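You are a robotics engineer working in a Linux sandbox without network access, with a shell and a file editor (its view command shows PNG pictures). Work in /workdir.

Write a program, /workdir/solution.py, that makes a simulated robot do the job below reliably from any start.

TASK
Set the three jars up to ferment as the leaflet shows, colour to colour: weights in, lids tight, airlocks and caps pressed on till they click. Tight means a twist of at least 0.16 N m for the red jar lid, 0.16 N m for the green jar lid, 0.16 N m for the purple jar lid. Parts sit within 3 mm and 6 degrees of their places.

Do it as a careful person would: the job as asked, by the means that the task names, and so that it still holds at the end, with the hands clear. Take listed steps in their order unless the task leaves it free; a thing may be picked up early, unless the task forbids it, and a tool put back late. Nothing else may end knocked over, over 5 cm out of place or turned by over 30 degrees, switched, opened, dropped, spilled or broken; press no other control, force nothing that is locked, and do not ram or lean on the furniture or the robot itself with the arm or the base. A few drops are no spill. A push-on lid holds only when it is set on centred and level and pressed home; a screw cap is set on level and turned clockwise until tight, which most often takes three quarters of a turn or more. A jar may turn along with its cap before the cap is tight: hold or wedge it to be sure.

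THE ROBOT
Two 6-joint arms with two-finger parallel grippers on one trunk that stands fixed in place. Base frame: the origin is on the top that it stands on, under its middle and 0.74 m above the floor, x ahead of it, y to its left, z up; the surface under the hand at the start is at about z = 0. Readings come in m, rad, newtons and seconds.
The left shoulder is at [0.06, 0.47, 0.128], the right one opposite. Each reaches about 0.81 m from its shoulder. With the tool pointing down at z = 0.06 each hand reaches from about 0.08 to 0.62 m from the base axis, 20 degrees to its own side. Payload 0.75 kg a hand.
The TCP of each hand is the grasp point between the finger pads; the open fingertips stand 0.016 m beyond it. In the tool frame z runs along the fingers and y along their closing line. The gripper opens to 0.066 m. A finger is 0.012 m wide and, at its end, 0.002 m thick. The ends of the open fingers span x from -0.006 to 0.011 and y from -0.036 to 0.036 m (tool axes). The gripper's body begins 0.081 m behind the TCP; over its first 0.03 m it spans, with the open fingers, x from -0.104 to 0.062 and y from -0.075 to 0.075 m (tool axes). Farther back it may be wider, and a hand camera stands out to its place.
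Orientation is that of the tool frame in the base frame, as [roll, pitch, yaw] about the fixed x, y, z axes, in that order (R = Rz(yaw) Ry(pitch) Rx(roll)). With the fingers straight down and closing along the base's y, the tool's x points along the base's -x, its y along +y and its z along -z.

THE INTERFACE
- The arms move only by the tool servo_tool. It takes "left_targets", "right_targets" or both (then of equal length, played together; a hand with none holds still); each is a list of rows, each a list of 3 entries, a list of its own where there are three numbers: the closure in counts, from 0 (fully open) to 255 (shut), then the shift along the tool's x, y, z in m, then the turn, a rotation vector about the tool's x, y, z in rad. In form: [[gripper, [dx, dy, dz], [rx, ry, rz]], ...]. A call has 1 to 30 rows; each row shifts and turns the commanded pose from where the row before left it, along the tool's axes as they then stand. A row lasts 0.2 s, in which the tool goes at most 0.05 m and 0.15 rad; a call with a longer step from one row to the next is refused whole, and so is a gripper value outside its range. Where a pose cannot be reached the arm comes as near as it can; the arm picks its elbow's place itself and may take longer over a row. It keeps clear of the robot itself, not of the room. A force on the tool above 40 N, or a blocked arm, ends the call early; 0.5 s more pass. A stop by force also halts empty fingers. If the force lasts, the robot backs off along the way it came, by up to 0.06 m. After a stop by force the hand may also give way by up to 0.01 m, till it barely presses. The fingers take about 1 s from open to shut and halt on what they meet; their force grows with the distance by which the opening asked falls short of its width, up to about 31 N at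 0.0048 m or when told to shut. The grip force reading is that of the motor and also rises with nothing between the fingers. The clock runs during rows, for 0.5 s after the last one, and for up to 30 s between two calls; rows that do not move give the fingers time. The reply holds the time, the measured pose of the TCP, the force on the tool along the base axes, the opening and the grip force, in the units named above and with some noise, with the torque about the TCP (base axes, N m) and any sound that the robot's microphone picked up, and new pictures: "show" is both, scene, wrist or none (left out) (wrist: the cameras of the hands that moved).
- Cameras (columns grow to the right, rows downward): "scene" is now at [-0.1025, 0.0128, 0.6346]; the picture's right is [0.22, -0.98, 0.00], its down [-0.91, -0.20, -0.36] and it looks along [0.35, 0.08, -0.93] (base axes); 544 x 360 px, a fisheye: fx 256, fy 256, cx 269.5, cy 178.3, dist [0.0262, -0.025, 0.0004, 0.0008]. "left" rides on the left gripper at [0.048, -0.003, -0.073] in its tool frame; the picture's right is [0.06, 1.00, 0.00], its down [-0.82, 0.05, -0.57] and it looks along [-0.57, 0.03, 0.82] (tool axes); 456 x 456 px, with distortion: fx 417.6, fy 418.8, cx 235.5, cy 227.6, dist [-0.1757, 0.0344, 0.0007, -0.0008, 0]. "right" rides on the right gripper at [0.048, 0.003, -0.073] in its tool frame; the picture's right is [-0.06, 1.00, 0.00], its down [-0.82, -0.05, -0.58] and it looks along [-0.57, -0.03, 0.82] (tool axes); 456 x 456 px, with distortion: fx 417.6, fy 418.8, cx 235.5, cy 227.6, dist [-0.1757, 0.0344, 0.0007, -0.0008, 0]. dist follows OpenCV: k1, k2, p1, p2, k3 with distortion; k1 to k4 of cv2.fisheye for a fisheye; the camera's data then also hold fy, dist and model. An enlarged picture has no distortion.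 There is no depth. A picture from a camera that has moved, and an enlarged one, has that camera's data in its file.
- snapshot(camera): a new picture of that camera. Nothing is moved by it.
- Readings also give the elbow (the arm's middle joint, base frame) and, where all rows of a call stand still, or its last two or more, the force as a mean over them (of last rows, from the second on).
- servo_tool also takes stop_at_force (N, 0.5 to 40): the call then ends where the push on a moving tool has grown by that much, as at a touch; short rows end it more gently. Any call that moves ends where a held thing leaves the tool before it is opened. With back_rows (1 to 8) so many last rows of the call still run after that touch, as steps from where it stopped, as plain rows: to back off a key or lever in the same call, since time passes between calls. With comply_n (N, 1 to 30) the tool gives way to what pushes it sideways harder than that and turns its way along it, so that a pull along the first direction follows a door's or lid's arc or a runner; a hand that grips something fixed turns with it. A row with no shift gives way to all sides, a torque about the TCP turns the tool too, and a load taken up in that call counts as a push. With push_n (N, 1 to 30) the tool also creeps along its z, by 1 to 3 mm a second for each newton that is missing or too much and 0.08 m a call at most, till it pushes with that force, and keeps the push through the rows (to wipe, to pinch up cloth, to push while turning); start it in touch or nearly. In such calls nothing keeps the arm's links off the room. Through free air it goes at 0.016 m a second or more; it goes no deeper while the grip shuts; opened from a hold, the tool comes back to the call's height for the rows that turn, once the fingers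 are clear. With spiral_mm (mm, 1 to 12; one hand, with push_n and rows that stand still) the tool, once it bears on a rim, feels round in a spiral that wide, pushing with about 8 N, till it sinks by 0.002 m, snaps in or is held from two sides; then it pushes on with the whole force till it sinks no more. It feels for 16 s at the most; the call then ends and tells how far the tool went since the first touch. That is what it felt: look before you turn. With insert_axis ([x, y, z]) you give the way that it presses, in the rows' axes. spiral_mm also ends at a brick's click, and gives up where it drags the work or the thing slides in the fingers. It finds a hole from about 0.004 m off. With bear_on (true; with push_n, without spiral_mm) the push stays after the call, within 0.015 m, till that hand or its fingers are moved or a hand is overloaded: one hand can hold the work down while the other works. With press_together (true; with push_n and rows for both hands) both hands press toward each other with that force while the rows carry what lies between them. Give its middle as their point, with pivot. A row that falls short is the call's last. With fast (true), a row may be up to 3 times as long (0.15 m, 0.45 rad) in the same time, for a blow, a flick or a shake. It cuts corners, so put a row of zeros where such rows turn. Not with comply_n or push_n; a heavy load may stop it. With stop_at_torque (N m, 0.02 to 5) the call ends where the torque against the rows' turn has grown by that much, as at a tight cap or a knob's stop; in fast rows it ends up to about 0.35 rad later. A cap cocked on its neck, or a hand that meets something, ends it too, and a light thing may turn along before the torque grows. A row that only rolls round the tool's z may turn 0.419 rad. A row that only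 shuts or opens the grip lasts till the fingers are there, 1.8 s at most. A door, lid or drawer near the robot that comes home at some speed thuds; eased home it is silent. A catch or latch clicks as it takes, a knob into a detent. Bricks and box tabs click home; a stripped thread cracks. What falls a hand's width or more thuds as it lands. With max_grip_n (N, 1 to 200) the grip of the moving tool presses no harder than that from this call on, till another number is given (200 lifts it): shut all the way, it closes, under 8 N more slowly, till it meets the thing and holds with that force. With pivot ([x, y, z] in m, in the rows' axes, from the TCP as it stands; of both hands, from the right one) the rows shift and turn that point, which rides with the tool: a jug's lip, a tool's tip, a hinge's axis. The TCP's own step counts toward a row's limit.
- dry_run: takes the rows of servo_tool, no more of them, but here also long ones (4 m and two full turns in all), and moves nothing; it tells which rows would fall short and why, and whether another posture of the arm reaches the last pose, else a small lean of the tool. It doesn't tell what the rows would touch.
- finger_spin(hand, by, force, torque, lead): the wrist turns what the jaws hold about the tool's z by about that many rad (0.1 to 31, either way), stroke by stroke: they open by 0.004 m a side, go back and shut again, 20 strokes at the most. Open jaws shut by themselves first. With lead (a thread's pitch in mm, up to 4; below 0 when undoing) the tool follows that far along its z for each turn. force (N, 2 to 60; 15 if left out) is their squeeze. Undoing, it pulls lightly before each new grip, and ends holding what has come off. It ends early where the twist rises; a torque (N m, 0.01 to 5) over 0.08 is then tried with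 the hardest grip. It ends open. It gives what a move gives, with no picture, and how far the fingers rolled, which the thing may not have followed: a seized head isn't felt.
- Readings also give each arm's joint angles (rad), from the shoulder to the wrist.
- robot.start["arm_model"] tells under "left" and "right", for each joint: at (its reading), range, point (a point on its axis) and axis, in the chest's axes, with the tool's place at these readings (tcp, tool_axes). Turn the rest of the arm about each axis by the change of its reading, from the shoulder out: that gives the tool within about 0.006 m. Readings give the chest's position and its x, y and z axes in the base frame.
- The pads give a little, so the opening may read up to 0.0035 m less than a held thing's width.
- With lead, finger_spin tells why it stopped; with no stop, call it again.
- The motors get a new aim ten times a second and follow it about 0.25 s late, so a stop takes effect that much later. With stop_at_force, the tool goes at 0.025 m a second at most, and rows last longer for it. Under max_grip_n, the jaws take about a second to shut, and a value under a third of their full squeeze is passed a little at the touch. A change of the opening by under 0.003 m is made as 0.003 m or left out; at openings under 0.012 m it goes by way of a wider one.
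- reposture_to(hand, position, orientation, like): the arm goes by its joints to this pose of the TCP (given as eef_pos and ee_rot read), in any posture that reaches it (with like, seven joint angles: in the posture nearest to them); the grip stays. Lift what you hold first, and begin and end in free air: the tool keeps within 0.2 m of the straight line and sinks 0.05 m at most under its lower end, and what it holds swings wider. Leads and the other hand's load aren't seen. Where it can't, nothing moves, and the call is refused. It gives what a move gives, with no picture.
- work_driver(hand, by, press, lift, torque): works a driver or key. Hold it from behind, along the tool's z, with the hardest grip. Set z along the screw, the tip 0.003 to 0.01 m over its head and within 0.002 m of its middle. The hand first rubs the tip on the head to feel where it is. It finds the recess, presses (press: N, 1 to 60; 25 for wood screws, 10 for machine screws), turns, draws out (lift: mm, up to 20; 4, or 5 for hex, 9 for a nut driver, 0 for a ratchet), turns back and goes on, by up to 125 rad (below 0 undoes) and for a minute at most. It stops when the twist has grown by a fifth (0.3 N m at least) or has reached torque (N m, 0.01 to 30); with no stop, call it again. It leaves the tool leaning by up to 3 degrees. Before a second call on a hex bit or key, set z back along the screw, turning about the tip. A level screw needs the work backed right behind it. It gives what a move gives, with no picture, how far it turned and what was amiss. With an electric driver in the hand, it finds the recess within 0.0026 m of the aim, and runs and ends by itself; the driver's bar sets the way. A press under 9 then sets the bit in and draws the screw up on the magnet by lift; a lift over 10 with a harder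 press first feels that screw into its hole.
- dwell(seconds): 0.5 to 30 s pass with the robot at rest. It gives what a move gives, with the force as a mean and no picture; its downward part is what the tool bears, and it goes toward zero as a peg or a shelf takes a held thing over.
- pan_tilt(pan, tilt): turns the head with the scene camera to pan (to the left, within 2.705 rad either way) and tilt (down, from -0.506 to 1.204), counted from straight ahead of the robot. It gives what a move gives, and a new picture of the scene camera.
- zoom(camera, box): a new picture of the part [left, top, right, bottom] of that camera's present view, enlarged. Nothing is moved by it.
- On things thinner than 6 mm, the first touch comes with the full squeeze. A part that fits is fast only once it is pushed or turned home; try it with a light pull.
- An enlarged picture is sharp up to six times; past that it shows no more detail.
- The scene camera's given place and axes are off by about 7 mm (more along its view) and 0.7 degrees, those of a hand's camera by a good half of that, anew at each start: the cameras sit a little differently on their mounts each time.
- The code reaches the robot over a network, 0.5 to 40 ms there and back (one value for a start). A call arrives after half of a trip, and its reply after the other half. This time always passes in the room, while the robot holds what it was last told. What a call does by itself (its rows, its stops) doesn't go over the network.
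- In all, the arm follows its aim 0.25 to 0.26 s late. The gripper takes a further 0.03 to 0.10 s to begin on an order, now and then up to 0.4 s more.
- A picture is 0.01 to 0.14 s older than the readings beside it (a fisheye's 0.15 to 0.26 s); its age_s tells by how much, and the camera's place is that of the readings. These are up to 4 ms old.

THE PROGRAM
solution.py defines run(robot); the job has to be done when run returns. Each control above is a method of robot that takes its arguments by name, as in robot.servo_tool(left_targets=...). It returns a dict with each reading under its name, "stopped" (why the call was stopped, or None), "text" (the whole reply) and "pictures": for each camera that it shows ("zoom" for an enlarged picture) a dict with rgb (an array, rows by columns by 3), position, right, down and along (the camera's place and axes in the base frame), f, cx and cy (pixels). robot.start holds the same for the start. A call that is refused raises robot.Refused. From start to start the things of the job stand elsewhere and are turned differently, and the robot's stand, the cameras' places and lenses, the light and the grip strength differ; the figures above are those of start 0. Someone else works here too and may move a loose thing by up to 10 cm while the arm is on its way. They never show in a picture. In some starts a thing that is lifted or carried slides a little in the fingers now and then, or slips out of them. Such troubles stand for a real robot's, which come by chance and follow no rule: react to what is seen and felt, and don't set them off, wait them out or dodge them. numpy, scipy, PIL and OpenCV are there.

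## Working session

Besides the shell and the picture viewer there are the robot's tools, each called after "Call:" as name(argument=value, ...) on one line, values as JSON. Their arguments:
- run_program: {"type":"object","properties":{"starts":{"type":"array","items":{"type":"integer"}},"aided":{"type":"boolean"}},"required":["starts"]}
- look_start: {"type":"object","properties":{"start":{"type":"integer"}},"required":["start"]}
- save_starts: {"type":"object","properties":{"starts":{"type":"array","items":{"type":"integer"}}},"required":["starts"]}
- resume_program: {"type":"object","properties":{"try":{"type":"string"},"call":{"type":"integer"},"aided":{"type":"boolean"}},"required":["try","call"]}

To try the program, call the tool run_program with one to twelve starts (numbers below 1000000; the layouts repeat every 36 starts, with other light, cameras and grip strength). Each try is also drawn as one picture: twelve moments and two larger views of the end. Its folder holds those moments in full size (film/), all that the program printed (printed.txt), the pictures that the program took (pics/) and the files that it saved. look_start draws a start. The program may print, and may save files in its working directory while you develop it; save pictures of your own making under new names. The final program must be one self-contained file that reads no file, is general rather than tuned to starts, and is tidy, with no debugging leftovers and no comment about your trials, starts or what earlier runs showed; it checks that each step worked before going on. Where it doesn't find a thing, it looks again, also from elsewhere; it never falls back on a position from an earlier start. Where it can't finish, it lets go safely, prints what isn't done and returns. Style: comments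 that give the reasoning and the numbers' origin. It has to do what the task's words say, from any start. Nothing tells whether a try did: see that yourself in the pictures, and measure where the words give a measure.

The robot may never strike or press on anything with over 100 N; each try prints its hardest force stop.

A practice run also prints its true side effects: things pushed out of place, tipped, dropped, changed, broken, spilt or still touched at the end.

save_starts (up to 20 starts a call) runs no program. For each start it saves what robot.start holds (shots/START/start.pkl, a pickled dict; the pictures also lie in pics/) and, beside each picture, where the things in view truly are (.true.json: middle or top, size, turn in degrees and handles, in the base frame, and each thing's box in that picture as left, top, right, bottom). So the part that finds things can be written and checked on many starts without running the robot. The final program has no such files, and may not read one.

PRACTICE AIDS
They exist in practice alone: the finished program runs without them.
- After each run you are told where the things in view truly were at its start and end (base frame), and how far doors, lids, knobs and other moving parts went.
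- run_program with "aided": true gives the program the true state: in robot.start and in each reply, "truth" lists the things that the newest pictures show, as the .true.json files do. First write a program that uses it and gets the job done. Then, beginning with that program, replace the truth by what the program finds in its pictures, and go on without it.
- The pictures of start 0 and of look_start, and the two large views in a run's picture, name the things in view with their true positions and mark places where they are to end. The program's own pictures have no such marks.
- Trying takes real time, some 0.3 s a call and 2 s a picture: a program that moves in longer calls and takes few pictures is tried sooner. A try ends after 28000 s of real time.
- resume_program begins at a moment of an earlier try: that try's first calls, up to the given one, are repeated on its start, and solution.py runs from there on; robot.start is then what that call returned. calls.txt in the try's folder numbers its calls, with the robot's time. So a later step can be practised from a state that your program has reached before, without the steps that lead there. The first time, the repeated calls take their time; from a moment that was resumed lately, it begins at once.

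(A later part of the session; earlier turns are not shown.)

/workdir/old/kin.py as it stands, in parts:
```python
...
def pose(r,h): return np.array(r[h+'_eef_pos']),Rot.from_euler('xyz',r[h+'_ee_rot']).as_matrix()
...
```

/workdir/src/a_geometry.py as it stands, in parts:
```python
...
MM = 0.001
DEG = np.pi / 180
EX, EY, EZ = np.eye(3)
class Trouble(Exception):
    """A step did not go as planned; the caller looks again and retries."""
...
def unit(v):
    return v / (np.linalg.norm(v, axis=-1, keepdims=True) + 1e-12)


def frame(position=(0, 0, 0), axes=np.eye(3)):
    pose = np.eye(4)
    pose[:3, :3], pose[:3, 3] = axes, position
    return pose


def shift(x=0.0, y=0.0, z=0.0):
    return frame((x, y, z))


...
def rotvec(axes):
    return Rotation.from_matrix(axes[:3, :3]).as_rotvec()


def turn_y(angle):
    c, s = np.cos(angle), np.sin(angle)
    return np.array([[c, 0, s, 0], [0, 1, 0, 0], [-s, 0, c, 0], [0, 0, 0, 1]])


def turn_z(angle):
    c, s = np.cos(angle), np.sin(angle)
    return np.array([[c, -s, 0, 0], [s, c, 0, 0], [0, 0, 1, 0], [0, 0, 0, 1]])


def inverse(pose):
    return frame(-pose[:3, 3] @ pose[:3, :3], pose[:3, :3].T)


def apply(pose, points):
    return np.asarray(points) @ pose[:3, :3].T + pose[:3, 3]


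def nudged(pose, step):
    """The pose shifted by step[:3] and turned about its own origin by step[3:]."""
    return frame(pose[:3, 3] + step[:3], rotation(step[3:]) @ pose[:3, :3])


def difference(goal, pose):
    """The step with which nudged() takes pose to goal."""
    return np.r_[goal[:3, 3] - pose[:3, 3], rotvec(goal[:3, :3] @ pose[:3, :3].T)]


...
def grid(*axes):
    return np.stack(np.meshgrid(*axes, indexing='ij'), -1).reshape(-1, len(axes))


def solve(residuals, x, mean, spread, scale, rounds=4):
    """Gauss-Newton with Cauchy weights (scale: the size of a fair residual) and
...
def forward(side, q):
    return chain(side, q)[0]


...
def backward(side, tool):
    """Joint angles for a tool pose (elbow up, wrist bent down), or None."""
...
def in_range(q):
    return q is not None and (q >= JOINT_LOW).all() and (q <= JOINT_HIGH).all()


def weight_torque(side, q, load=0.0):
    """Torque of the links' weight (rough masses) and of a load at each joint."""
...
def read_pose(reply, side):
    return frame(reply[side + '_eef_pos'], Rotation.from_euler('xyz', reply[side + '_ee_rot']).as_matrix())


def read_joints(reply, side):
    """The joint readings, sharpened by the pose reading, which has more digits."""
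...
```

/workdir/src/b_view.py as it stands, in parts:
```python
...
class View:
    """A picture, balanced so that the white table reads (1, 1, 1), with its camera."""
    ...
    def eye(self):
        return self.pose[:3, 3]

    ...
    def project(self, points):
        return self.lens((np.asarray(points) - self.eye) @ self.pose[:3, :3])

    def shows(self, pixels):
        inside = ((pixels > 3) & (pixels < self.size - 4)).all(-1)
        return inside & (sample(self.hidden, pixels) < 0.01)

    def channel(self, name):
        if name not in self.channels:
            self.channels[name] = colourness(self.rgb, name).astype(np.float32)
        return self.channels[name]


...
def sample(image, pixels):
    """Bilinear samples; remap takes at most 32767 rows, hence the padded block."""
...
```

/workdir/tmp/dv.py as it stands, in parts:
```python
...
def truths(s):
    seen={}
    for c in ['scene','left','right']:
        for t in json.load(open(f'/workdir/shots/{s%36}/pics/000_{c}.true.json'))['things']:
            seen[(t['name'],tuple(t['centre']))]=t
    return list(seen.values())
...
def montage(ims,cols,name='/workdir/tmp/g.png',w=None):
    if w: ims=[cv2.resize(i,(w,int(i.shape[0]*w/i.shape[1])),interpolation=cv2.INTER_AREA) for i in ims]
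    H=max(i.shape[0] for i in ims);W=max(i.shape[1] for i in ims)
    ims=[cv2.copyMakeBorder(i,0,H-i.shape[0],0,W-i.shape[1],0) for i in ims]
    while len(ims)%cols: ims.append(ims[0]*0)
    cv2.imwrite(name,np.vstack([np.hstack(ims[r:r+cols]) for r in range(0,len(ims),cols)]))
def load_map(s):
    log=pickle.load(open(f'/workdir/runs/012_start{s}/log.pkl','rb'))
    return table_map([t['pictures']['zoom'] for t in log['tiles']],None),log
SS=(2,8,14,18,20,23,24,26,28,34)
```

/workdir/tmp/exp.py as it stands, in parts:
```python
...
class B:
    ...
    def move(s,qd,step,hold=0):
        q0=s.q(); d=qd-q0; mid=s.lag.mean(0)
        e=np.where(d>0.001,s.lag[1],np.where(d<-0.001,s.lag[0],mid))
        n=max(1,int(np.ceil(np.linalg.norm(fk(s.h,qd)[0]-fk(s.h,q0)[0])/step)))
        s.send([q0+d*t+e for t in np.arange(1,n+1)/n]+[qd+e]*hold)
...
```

View /workdir/tmp/g.png

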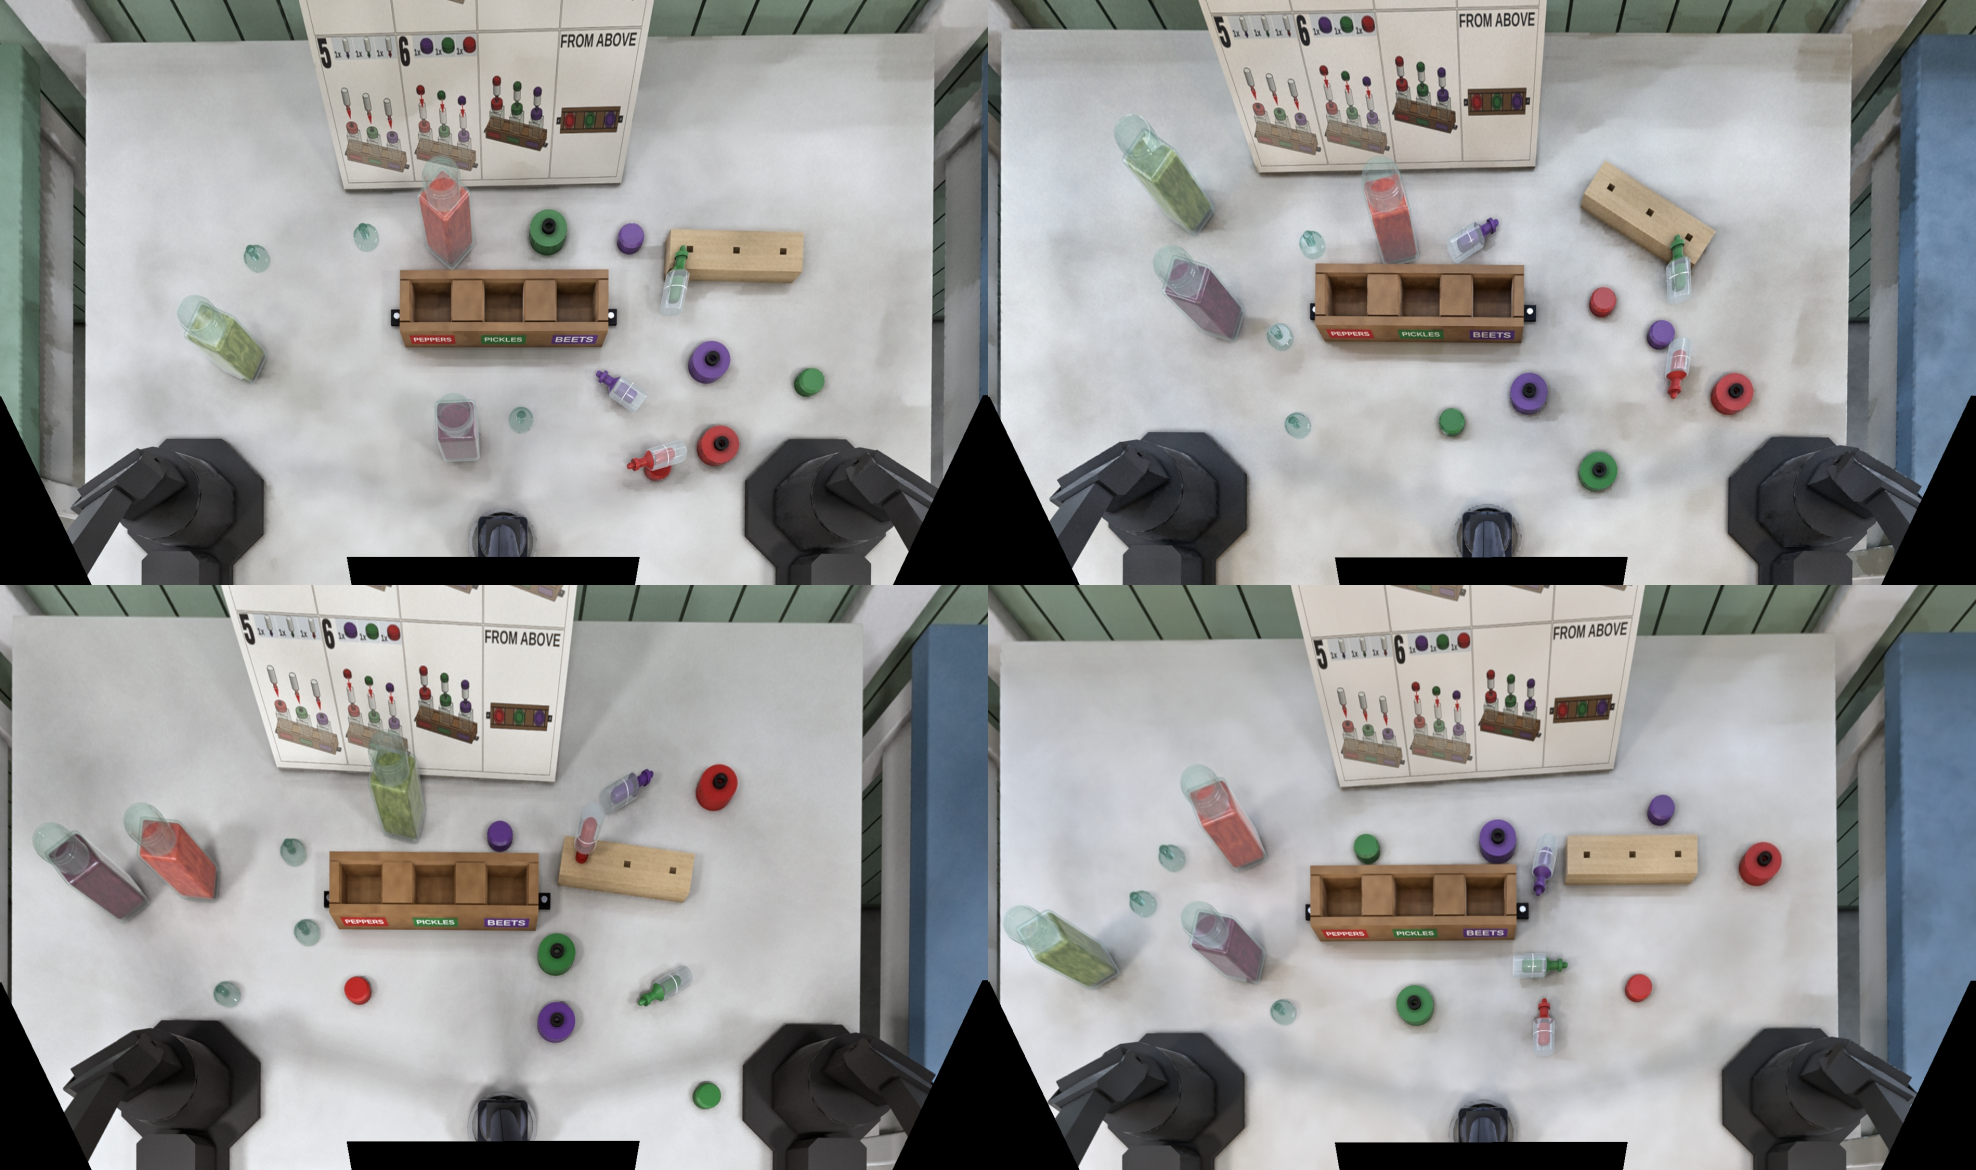

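```bash
cd /workdir; cat > src/c_shapes.py <<'E'


# ------------------------------------------------------------------ shapes
# Each shape tells which edges a camera sees of it: rows of point, tangent,
# outward normal and whether the edge is part of the outline.

def edge_rows(points, tangents, normals, outline):
    rows = np.empty((len(points), 10))
    rows[:, :3], rows[:, 3:6], rows[:, 6:9], rows[:, 9] = points, tangents, normals, outline
    return rows


class Box:
    def __init__(self, low, high):
        self.low, self.high = np.array(low) * MM, np.array(high) * MM

    def distance(self, points):
        d = np.maximum(self.low - points, points - self.high)
        return np.linalg.norm(np.maximum(d, 0), axis=-1) + np.minimum(d.max(-1), 0)

    def skin(self, step=12 * MM):
        points = grid(*[np.linspace(a, b, int((b - a) / step) + 2) for a, b in zip(self.low, self.high)])
        return points[self.distance(points) > -1e-6]

    def edges(self, eye):
        rows, ends, faces = [], (self.low, self.high), (eye < self.low, eye > self.high)
        for a, i, j in itertools.product(range(3), (0, 1), (0, 1)):
            b, c = (a + 1) % 3, (a + 2) % 3
            if faces[i][b] or faces[j][c]:
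                points = np.tile(ends[i] * np.eye(3)[b] + ends[j] * np.eye(3)[c], (int(4 + 150 * (self.high - self.low)[a]), 1))
                points[:, a] = np.linspace(self.low[a] + 4 * MM, self.high[a] - 4 * MM, len(points))
                normal = (2 * i - 1) * np.eye(3)[b] + (2 * j - 1) * np.eye(3)[c]
                rows.append(edge_rows(points, np.eye(3)[a], unit(normal), faces[i][b] != faces[j][c]))
        return np.vstack(rows)


class Lathe:
    """A round shape about z, from its (radius, height) profile in mm, bottom to top."""

    def __init__(self, *profile):
        self.profile = np.array([(0, profile[0][1]), *profile, (0, profile[-1][1])]) * MM
        self.steps = np.diff(self.profile, axis=0)
        self.normals = unit(self.steps[:, ::-1] * [1, -1])

    def radius(self, z):
        return np.interp(z, self.profile[1:-1, 1], self.profile[1:-1, 0], left=0, right=0)

    def distance(self, points):
        flat = np.stack([np.hypot(points[..., 0], points[..., 1]), points[..., 2]], -1)
        offset = flat[..., None, :] - self.profile[:-1]
        share = np.clip((offset * self.steps).sum(-1) / (self.steps ** 2).sum(-1), 0, 1)
        d = np.linalg.norm(offset - share[..., None] * self.steps, axis=-1).min(-1)
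        return np.where(flat[..., 0] < self.radius(flat[..., 1]), -d, d)

    def skin(self):
        around = np.linspace(0, 2 * np.pi, 12, endpoint=False)
        return np.array([(r * np.cos(a), r * np.sin(a), z) for r, z in self.profile[1:-1] for a in around])

    def edges(self, eye):
        rows, profile, normals = [], self.profile, self.normals
        around = np.linspace(0, 2 * np.pi, 40, endpoint=False)
        out = np.stack([np.cos(around), np.sin(around), 0 * around], 1)
        faces = normals[:, :1] * (out @ eye - profile[:-1, :1]) + normals[:, 1:] * (eye[2] - profile[:-1, 1:]) > 0
        for i in range(1, len(profile) - 1):
            (r, z), normal = profile[i], unit(normals[i - 1] + normals[i])
            convex = normals[i - 1] @ self.steps[i] < 0
            seen = faces[i - 1] | faces[i] if convex else faces[i - 1] & faces[i]
            seen &= np.arange(40) % (1 if r > 10 * MM else 2) == 0
            rows.append(edge_rows(out * r + EZ * z, np.cross(EZ, out), out * normal[0] + EZ * normal[1],
                                  faces[i - 1] != faces[i])[seen])
        for start, step, normal in zip(profile, self.steps, normals):
            if abs(normal[0]) < 0.1:
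                continue
            # Where the line of sight grazes this band of the surface.
            cosine = (start[0] - normal[1] * (eye[2] - start[1]) / normal[0]) / (np.hypot(*eye[:2]) + 1e-9)
            count = int(np.linalg.norm(step) / (2.5 * MM))
            if abs(cosine) < 1 and count:
                band = start + step * (np.arange(count)[:, None] + 0.5) / count
                for a in np.arctan2(eye[1], eye[0]) + np.arccos(cosine) * np.array([1, -1]):
                    plane = np.array([[np.cos(a), np.sin(a), 0], EZ])
                    rows.append(edge_rows(band @ plane, unit(step) @ plane, normal @ plane, True))
        rows = np.vstack(rows)
        return rows[~self.hides(rows[:, :3] + 0.4 * MM * rows[:, 6:9], eye)]

    def hides(self, points, eye):
        sight = points[:, None] + unit(eye - points)[:, None] * np.arange(1, 70, 1.5)[:, None] * MM
        return (np.hypot(sight[..., 0], sight[..., 1]) < self.radius(sight[..., 2])).any(1)


def placed(edges, pose):
    return np.c_[apply(pose, edges[:, :3]), edges[:, 3:6] @ pose[:3, :3].T, edges[:, 6:9] @ pose[:3, :3].T, edges[:, 9]]


def across(view, edges):
    """The edges' pixels and the outward direction across them in the picture."""
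    pixels = view.project(edges[:, :3])
    normals = unit(view.project(edges[:, :3] + 1e-4 * edges[:, 3:6]) - pixels)[:, ::-1] * [1, -1]
    outward = view.project(edges[:, :3] + 1e-4 * edges[:, 6:9]) - pixels
    return pixels, normals * np.where((outward * normals).sum(1) < 0, -1, 1)[:, None]


def match_edges(view, edges, reach, channel=None):
    """Seeks each edge within reach pixels across it: as a drop of the named
    channel on the way out, or else as any step of colour. Returns the pixels
    found, the directions of the search and the steps' heights (0: none)."""
    pixels, normals = across(view, edges)
    offsets = np.arange(-reach - 1.5, reach + 1.51, 0.5)
    lines = pixels[:, None] + normals[:, None] * offsets[:, None]
    strips = lines[:, :, None] + (normals[:, ::-1] * [1, -1])[:, None, None] * np.array([[-1], [0], [1]])
    profile = sample(view.channel(channel) if channel else view.rgb, strips).mean(2)
    steps = profile[:, :-4] - profile[:, 4:]
    if not channel:
        steps = np.linalg.norm(steps, axis=-1)
    peak = steps[:, 1:-1].argmax(1) + 1
    before, height, after = (steps[np.arange(len(peak)), peak + k] for k in (-1, 0, 1))
    clear = (height >= before) & (height >= after)
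    offset = offsets[peak + 2] + clear * 0.25 * (before - after) / np.minimum(before - 2 * height + after, -1e-9)
    found = pixels + normals * offset[:, None]
    return found, normals, height * (clear & view.shows(found) & view.shows(pixels))
E
cat > tmp/an9.py <<'E'
exec(open('/workdir/tmp/dv.py').read())
RB=Box((-43.7,-150,0),(43.7,150,38))
def rackfit(v):
    ch=cv2.GaussianBlur(v.channel('rack'),(0,0),2); c0=np.array([0.33,0,0])
    E=RB.edges(v.eye-c0); E=E[E[:,9]>0]; C=grid(np.arange(0.24,0.42,0.004),np.arange(-0.2,0.2,0.004),[0])
    sc=(sample(ch,v.project(C[:,None]+E[:,:3]-E[:,6:9]*0.005))-sample(ch,v.project(C[:,None]+E[:,:3]+E[:,6:9]*0.005))).mean(1)
    c=C[sc.argmax()]; c=np.round(c*20)/20; p0=v.pose.copy(); 
    C=grid(np.arange(-0.03,0.03,0.002),np.arange(-0.03,0.03,0.002),[0])+c
    sc=(sample(ch,v.project(C[:,None]+E[:,:3]-E[:,6:9]*0.005))-sample(ch,v.project(C[:,None]+E[:,:3]+E[:,6:9]*0.005))).mean(1)
    x=np.r_[c-C[sc.argmax()],0,0,0]
    for reach in (8,5,3,2,2):
        v.pose=nudged(p0,x); E=placed(RB.edges(v.eye-c),shift(*c)); E=E[E[:,9]>0]
        m,n,w=match_edges(v,E,reach,'rack' if reach>2 else None); ok=w>0.05
        def res(x): v.pose=nudged(p0,x); return ((v.project(E[ok,:3])-m[ok])*n[ok]).sum(1)
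        x,cov=solve(res,x,0,np.r_[[.007]*3,[.012]*3],max(reach/4,.4)); r=res(x)
    return c,x,np.median(np.abs(r))
if __name__=='__main__':
  ims=[];OUT={}
  for s in SS:
    v,log=load_map(s); c,x,r=rackfit(v); print(s,c,(x[:3]*1000).round(1),(x[3:]/DEG).round(2),round(r,2),end=' | ')
    for t in truths(s):
        n=t['name']; P=np.array(t['centre'])
        if n.startswith('jar of'): pts=P*[1,1,0]+grid([-.01,0,.01],[-.01,0,.01],[.03,.04,.05])
        elif 'cap' in n: pts=P*[1,1,0]+grid([-.005,0,.005],[-.005,0,.005],[.014])
        elif n=='leaflet':
            L=frame(P*[1,1,0])@turn_z((t['yaw']+90)*DEG); a=25*DEG
            G=grid(np.arange(0.17,-0.02,-0.0005),np.arange(0.23,-0.23,-0.0005)); 
            Q=apply(L,np.c_[-0.0965+G[:,0]*np.sin(a),G[:,1],G[:,0]*np.cos(a)])
            im=np.clip(sample(v.rgb,v.project(Q)).reshape(380,920,3)*200,0,255).astype(np.uint8)[...,::-1].copy()
            for y in range(-200,201,50): cv2.line(im,(460-2*y,0),(460-2*y,379),(255,0,0),1)
            for z in range(0,170,50): cv2.line(im,(0,340-2*z),(919,340-2*z),(255,0,0),1)
            ims.append(im); continue
        else: continue
        col=np.median(sample(v.rgb,v.project(pts)),0); print(n.split()[-1 if 'jar' in n else 0][:3],(col*100).round().astype(int),end=' ')
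    print()
  montage(ims,2)
E
python tmp/an9.py
```

```text
2 [ 0.35 -0.1   0.  ] [7.9 1.8 6.4] [0.61 0.67 0.15] 0.08 | pep [80 57 56] pic [57 62 46] bee [63 57 59] red [89 33 33] gre [39 69 43] pur [58 41 80] 
8 [0.3 0.1 0. ] [25.6  2.6  2.6] [0.38 0.36 0.34] 0.23 | pep [79 58 56] pic [63 68 50] bee [58 47 51] red [93 34 37] gre [35 63 43] pur [54 36 75] 
14 [0.35 0.   0.  ] [10.8 -0.5 12. ] [-0.03  1.09  0.32] 0.15 | pep [83 60 57] pic [68 73 51] bee [56 46 48] red [79 22 22] gre [35 66 39] pur [55 35 75] 
18 [0.35 0.05 0.  ] [ 13.5 -10.9  20.7] [0.4  0.7  0.77] 0.15 | pep [81 47 44] pic [60 65 48] bee [61 59 61] red [89 31 31] gre [36 63 41] pur [55 41 76] 
20 [ 0.35 -0.    0.  ] [16.4  6.1  5.3] [0.55 1.25 0.25] 0.13 | pep [76 50 48] pic [65 70 51] bee [65 62 63] red [82 71 72] gre [42 70 47] pur [61 48 81] 
23 [ 0.35 -0.1   0.  ] [-1.7 -2.3 14. ] [ 0.4  -0.39 -0.03] 0.1 | pep [82 55 53] pic [70 77 61] bee [63 58 61] red [93 39 42] gre [39 67 44] pur [53 42 72] 
24 [0.35 0.1  0.  ] [15.  -1.7  4.7] [ 0.3   0.35 -0.25] 0.12 | pep [80 49 46] pic [58 64 47] bee [55 45 50] red [93 34 36] gre [36 65 42] pur [50 40 70] 
26 [0.35 0.1  0.  ] [9.3 1.5 2.8] [0.31 1.14 0.68] 0.19 | pep [70 44 44] pic [55 60 48] bee [55 46 52] red [89 47 51] gre [39 66 47] pur [59 48 82] 
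28 [ 0.3  -0.05  0.  ] [ 4.   6.8 10.7] [-0.51  1.01  0.1 ] 0.12 | pep [78 47 45] pic [67 74 56] bee [55 45 50] red [98 30 29] gre [34 62 40] pur [56 37 77] 
34 [0.35 0.1  0.  ] [12.4  7.8  1.5] [0.14 1.03 0.56] 0.13 | pep [81 43 38] pic [60 65 44] bee [54 43 47] red [94 23 21] gre [33 67 35] pur [44 27 61] 
```

View /workdir/tmp/g.png

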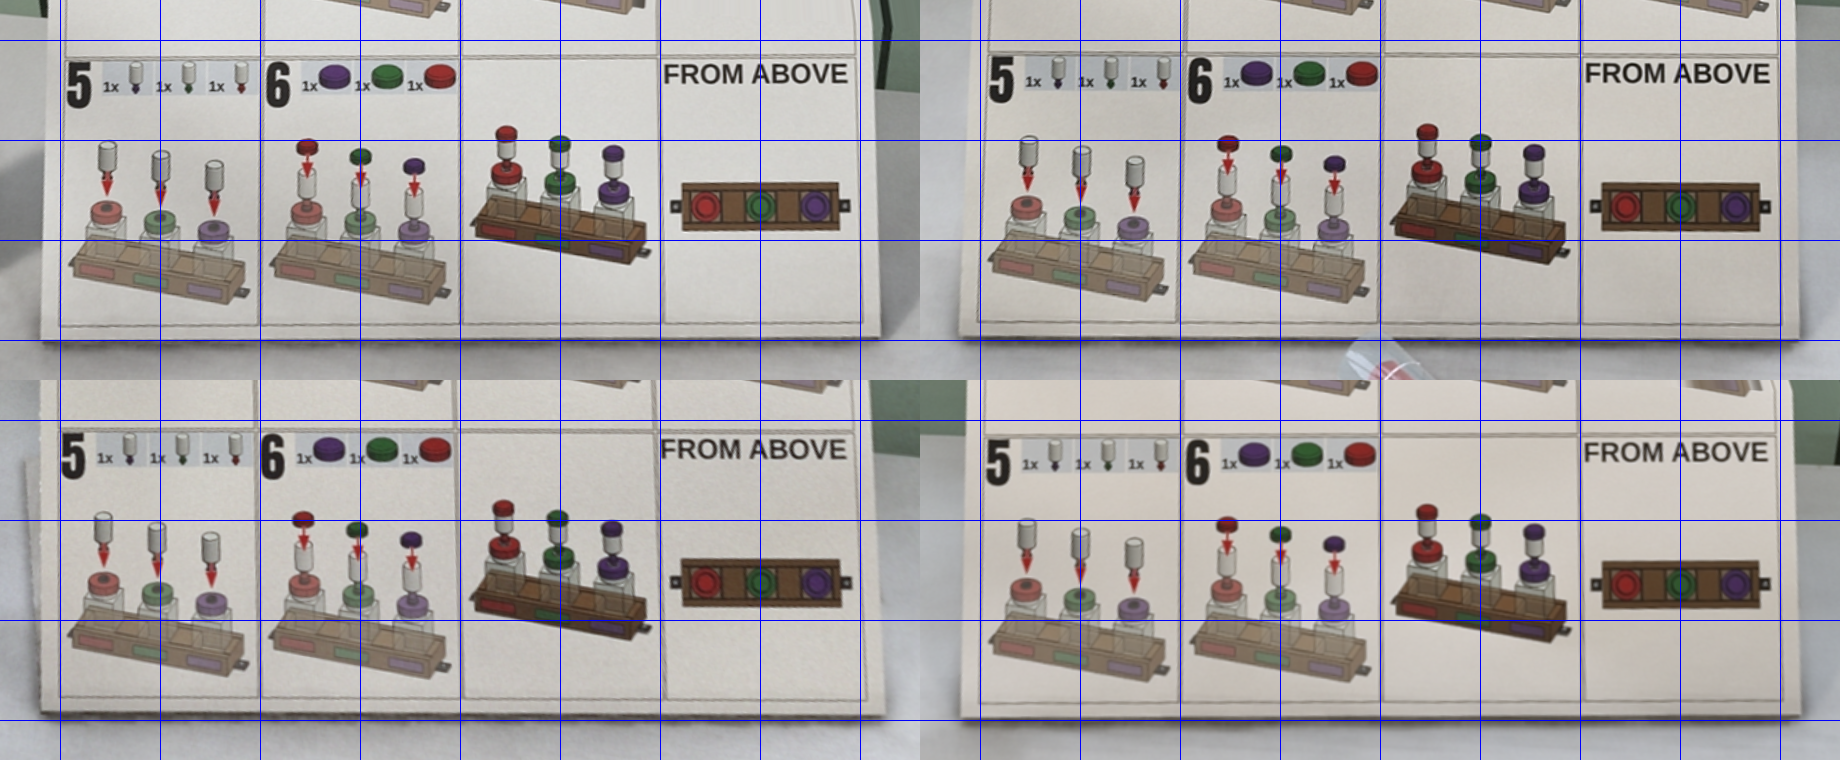

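```bash
cd /workdir; python - <<'E'
import pickle
g,X=pickle.load(open('tmp/handeye.pkl','rb')); print(g.round(2))
E
cat > src/d_arm.py <<'E'


# ---------------------------------------------------------------- the arms

FULL_OPENING = 0.066
# Spread of the errors of an arm's readings: offsets of the joints, their sag
# per N m, the place of the arm's foot and of the tool, and then the place and
# turn of the camera on its mount.
ARM_SPREAD = np.r_[np.array([1, 1, 1, 2, 2, 2]) * DEG, np.array([0.08, 0.15, 0.25, 0.25]) * DEG,
                   np.array([14, 14, 6, 1.2, 1.2, 1.2]) * MM]
MOUNT_SPREAD = np.r_[np.array([3, 3, 4.5]) * MM, np.full(3, 0.35 * DEG)]
# A joint stops short of its command by its friction, and sags under the arm's weight.
FRICTION = np.array([3, 18, 8, 4, 5, 4.5]) * 1e-3
SAG = np.array([0, 2.6, 1.2, 5, 5, 0]) * 1e-3


def counts(opening):
    return int(np.clip(round(255 * (1 - opening / FULL_OPENING)), 0, 255))


class Arm:
    """One arm. Joint angles are those of the readings; poses are true ones."""

    def __init__(self, robot, side):
        self.robot, self.side = robot, side
        self.error, self.mount = np.zeros(len(ARM_SPREAD)), np.zeros(6)
        self.learnt_lag = np.zeros((2, 6))
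        self.grip, self.load = 0, 0.0
        self.held, self.in_hand = None, None
        self.note(robot.start)
        self.command = self.q

    def note(self, reply):
        self.reply, self.q, self.opening = reply, read_joints(reply, self.side), reply[self.side + '_width']
        return reply

    def call(self, control, **arguments):
        try:
            return self.note(getattr(self.robot, control)(**arguments))
        except self.robot.Refused as refusal:
            raise Trouble(f'{control} was refused: {refusal}') from refusal

    def offsets(self, q, error):
        return error[:6] + np.r_[0, error[6:10], 0] * weight_torque(self.side, q, self.load)

    def pose(self, q=None, error=None):
        q, error = self.q if q is None else q, self.error if error is None else error
        return shift(*error[10:13]) @ forward(self.side, q + self.offsets(q, error)) @ shift(*error[13:])

    def joints_for(self, pose):
        q = backward(self.side, shift(*-self.error[10:13]) @ pose @ shift(*-self.error[13:]))
        if q is not None:
            q = q - self.offsets(q, self.error)
        return q if in_range(q) else None

    def lag(self, q, way):
        """Command less reading at which joints that move this way (-1, 0, 1) stop."""
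        learnt = self.learnt_lag[0] * (1 - way) / 2 + self.learnt_lag[1] * (1 + way) / 2
        return FRICTION * way - SAG * weight_torque(self.side, q, self.load) + learnt

    def send(self, commands, **options):
        """Plays joint commands as rows of servo_tool, the options going with the last call."""
        rows, at = [], forward(self.side, self.command)
        for q in commands:
            goal = forward(self.side, q)
            step = difference(goal, at)
            parts = int(max(np.linalg.norm(step[:3]) / 0.048, np.linalg.norm(step[3:]) / 0.145)) + 1
            for pose in [nudged(at, step * k / parts) for k in range(1, parts + 1)]:
                row, at = inverse(at) @ pose, pose
                rows.append([self.grip, row[:3, 3].tolist(), rotvec(row).tolist()])
        self.command = commands[-1]
        for batch in np.array_split(np.arange(len(rows)), (len(rows) + 29) // 30):
            last = batch[-1] == len(rows) - 1
            self.call('servo_tool', **{self.side + '_targets': [rows[i] for i in batch]}, **(options if last else {}))
            if self.reply['stopped']:
                # A stop leaves the command near where the arm stands.
                self.command = self.q + self.lag(self.q, np.zeros(6))
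                raise Trouble(f'the {self.side} arm was stopped: {self.reply["stopped"]}')

    def follow(self, path, pace=0.025, learn=True, **options):
        """Goes through a list of joint angles, at most pace m a row and easing
        in and out, with each joint's command ahead of it by that joint's lag."""
        path = np.array([self.q, *path])
        poses = [forward(self.side, q) for q in path]
        steps = np.array([difference(b, a) for a, b in zip(poses, poses[1:])])
        cost = np.max([np.linalg.norm(steps[:, :3], axis=1) / pace, np.linalg.norm(steps[:, 3:], axis=1) / 0.12,
                       np.abs(np.diff(path, axis=0)).max(1) / 0.16], 0)
        along = np.r_[0, np.cumsum(cost + 1e-6)]
        ease = min(0.3, along[-1] / 3)
        marks = np.r_[0, np.linspace(ease, along[-1] - ease, int(along[-1] - 2 * ease) + 2), along[-1]]
        if np.abs(path[-1] - path[0]).max() < 0.015 and along[-1] < 1:
            marks = along[[0, -1]]
        points = np.array([np.interp(marks, along, joint) for joint in path.T]).T
        way, rest, commands = np.zeros(6), points[0], []
        for q in points[1:]:
            moves = np.abs(q - rest) > 0.0007
            way, rest = np.where(moves, np.sign(q - rest), way), np.where(moves, q, rest)
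            commands.append(q + self.lag(q, way))
        self.send(commands, **options)
        if learn:
            self.learn_lag(path[0], path[-1], way)

    def learn_lag(self, start, goal, way):
        """A joint that ended off its goal shows by how much its lag was misjudged."""
        miss = np.clip(goal - self.q, -0.012, 0.012) * np.abs(way)
        self.learnt_lag += 0.7 * miss * np.array([way < 0, way > 0])
        self.learnt_lag = np.clip(self.learnt_lag, -FRICTION - 0.005, FRICTION + 0.005)

    def line(self, goal, start=None):
        """Joint angles along the straight line to a pose, or None if it leaves the reach."""
        start = self.pose() if start is None else start
        step = difference(goal, start)
        parts = int(max(np.linalg.norm(step[:3]) / 0.012, np.linalg.norm(step[3:]) / 0.1)) + 1
        path = [self.joints_for(nudged(start, step * k / parts)) for k in range(1, parts + 1)]
        if any(q is None for q in path) or np.abs(np.diff(path, axis=0)).max(initial=0) > 1:
            return None
        return path

    def glide(self, goal, pace=0.01, **options):
        path = self.line(goal)
        if path is None:
            raise Trouble(f'the {self.side} arm cannot reach that far')
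        self.follow(path, pace, **options)

    def settle(self, goal, across=0.6 * MM, height=1.2 * MM, tries=4):
        """Repeats a small move until the readings say that the tool is there."""
        for _ in range(tries):
            miss = difference(goal, self.pose())
            if np.hypot(*miss[:2]) < across and abs(miss[2]) < height and np.linalg.norm(miss[3:]) < 0.6 * DEG:
                break
            self.glide(goal)

    def anchor(self):
        """Rows are relative, so after a stop the command is set anew by a small absolute move."""
        q = self.q + self.lag(self.q, np.zeros(6))
        pose = forward(self.side, q)
        self.call('reposture_to', hand=self.side, position=pose[:3, 3].tolist(),
                  orientation=Rotation.from_matrix(pose[:3, :3]).as_euler('xyz').tolist())
        self.command = q

    def set_grip(self, opening, **options):
        self.grip = counts(opening)
        self.send([self.command], **options)

    def view(self, reply=None):
        """The hand camera's picture, with its true pose and the fingers masked out."""
        reply = reply or self.call('snapshot', camera=self.side)
        view = View(reply['pictures'][self.side])
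        view.q, view.opening = read_joints(reply, self.side), reply[self.side + '_width']
        view.given_mount = inverse(read_pose(reply, self.side)) @ view.pose
        self.locate(view)
        return view

    def locate(self, view):
        view.pose = view.mount = nudged(view.given_mount, self.mount)
        view.hidden = finger_mask(view)
        view.pose = self.pose(view.q) @ view.mount


# The outline of a finger as the hand's camera sees it (tool axes, mm, y counted
# from the pad): the tip's edge, the outer edge and the inner edge.
FINGER_OUTLINE = np.array([[(8, 0, 16), (-1.8, 0, 16)], [(8.26, 1, 16), (15.15, 17.7, -20)],
                           [(-1.8, 0, 16), (-20.2, 5.06, -35)]]) * MM


def finger_edges(opening):
    rows = []
    for (a, b), (low, high, count), normal in zip(FINGER_OUTLINE, ((0.2, 0.8, 6), (0.06, 1, 14), (0.05, 1, 16)),
                                                  ((0, -1, 0), (0.5, 0.5, 1), (0, -1, 0))):
        points = a + (b - a) * np.linspace(low, high, count)[:, None] + EY * opening / 2
        rows.append(edge_rows(points, unit(b - a), normal, True))
    rows = np.vstack(rows)
    return np.vstack([rows, rows * ([1, -1, 1] * 3 + [1])])


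def finger_mask(view):
    """The pixels that the fingers cover; the view's pose is in the tool's frame."""
    mask = np.zeros(view.size[::-1], np.uint8)
    outer, inner = (a + (b - a) * np.linspace(0, 1.25, 12)[:, None] for a, b in FINGER_OUTLINE[1:])
    for sign in (1, -1):
        pixels = view.project((np.vstack([outer[::-1], inner]) + EY * view.opening / 2) * [1, sign, 1])
        far = view.centre[0] + 900 * sign
        pixels = np.vstack([pixels, (pixels[-1, 0], 900), (far, 900), (far, pixels[0, 1])])
        cv2.fillPoly(mask, [np.round(pixels).astype(np.int32)], 1)
    return cv2.dilate(mask, np.ones((7, 7))).astype(np.float32)
E
python - <<'E'
exec(open('/workdir/tmp/dv.py').read())
q=backward('left',frame((0.33,0.1,0.18))@turn_y(np.pi)); print(q,weight_torque('left',q))
E
```

```text
[  8.     0.06  -1.82   0.    16.    16.     8.26   1.    15.15  17.69
 -20.19   5.06]
[-0.94   0.348  1.257  0.     1.537 -0.94 ] [0.    7.029 3.677 0.    0.    0.   ]
```

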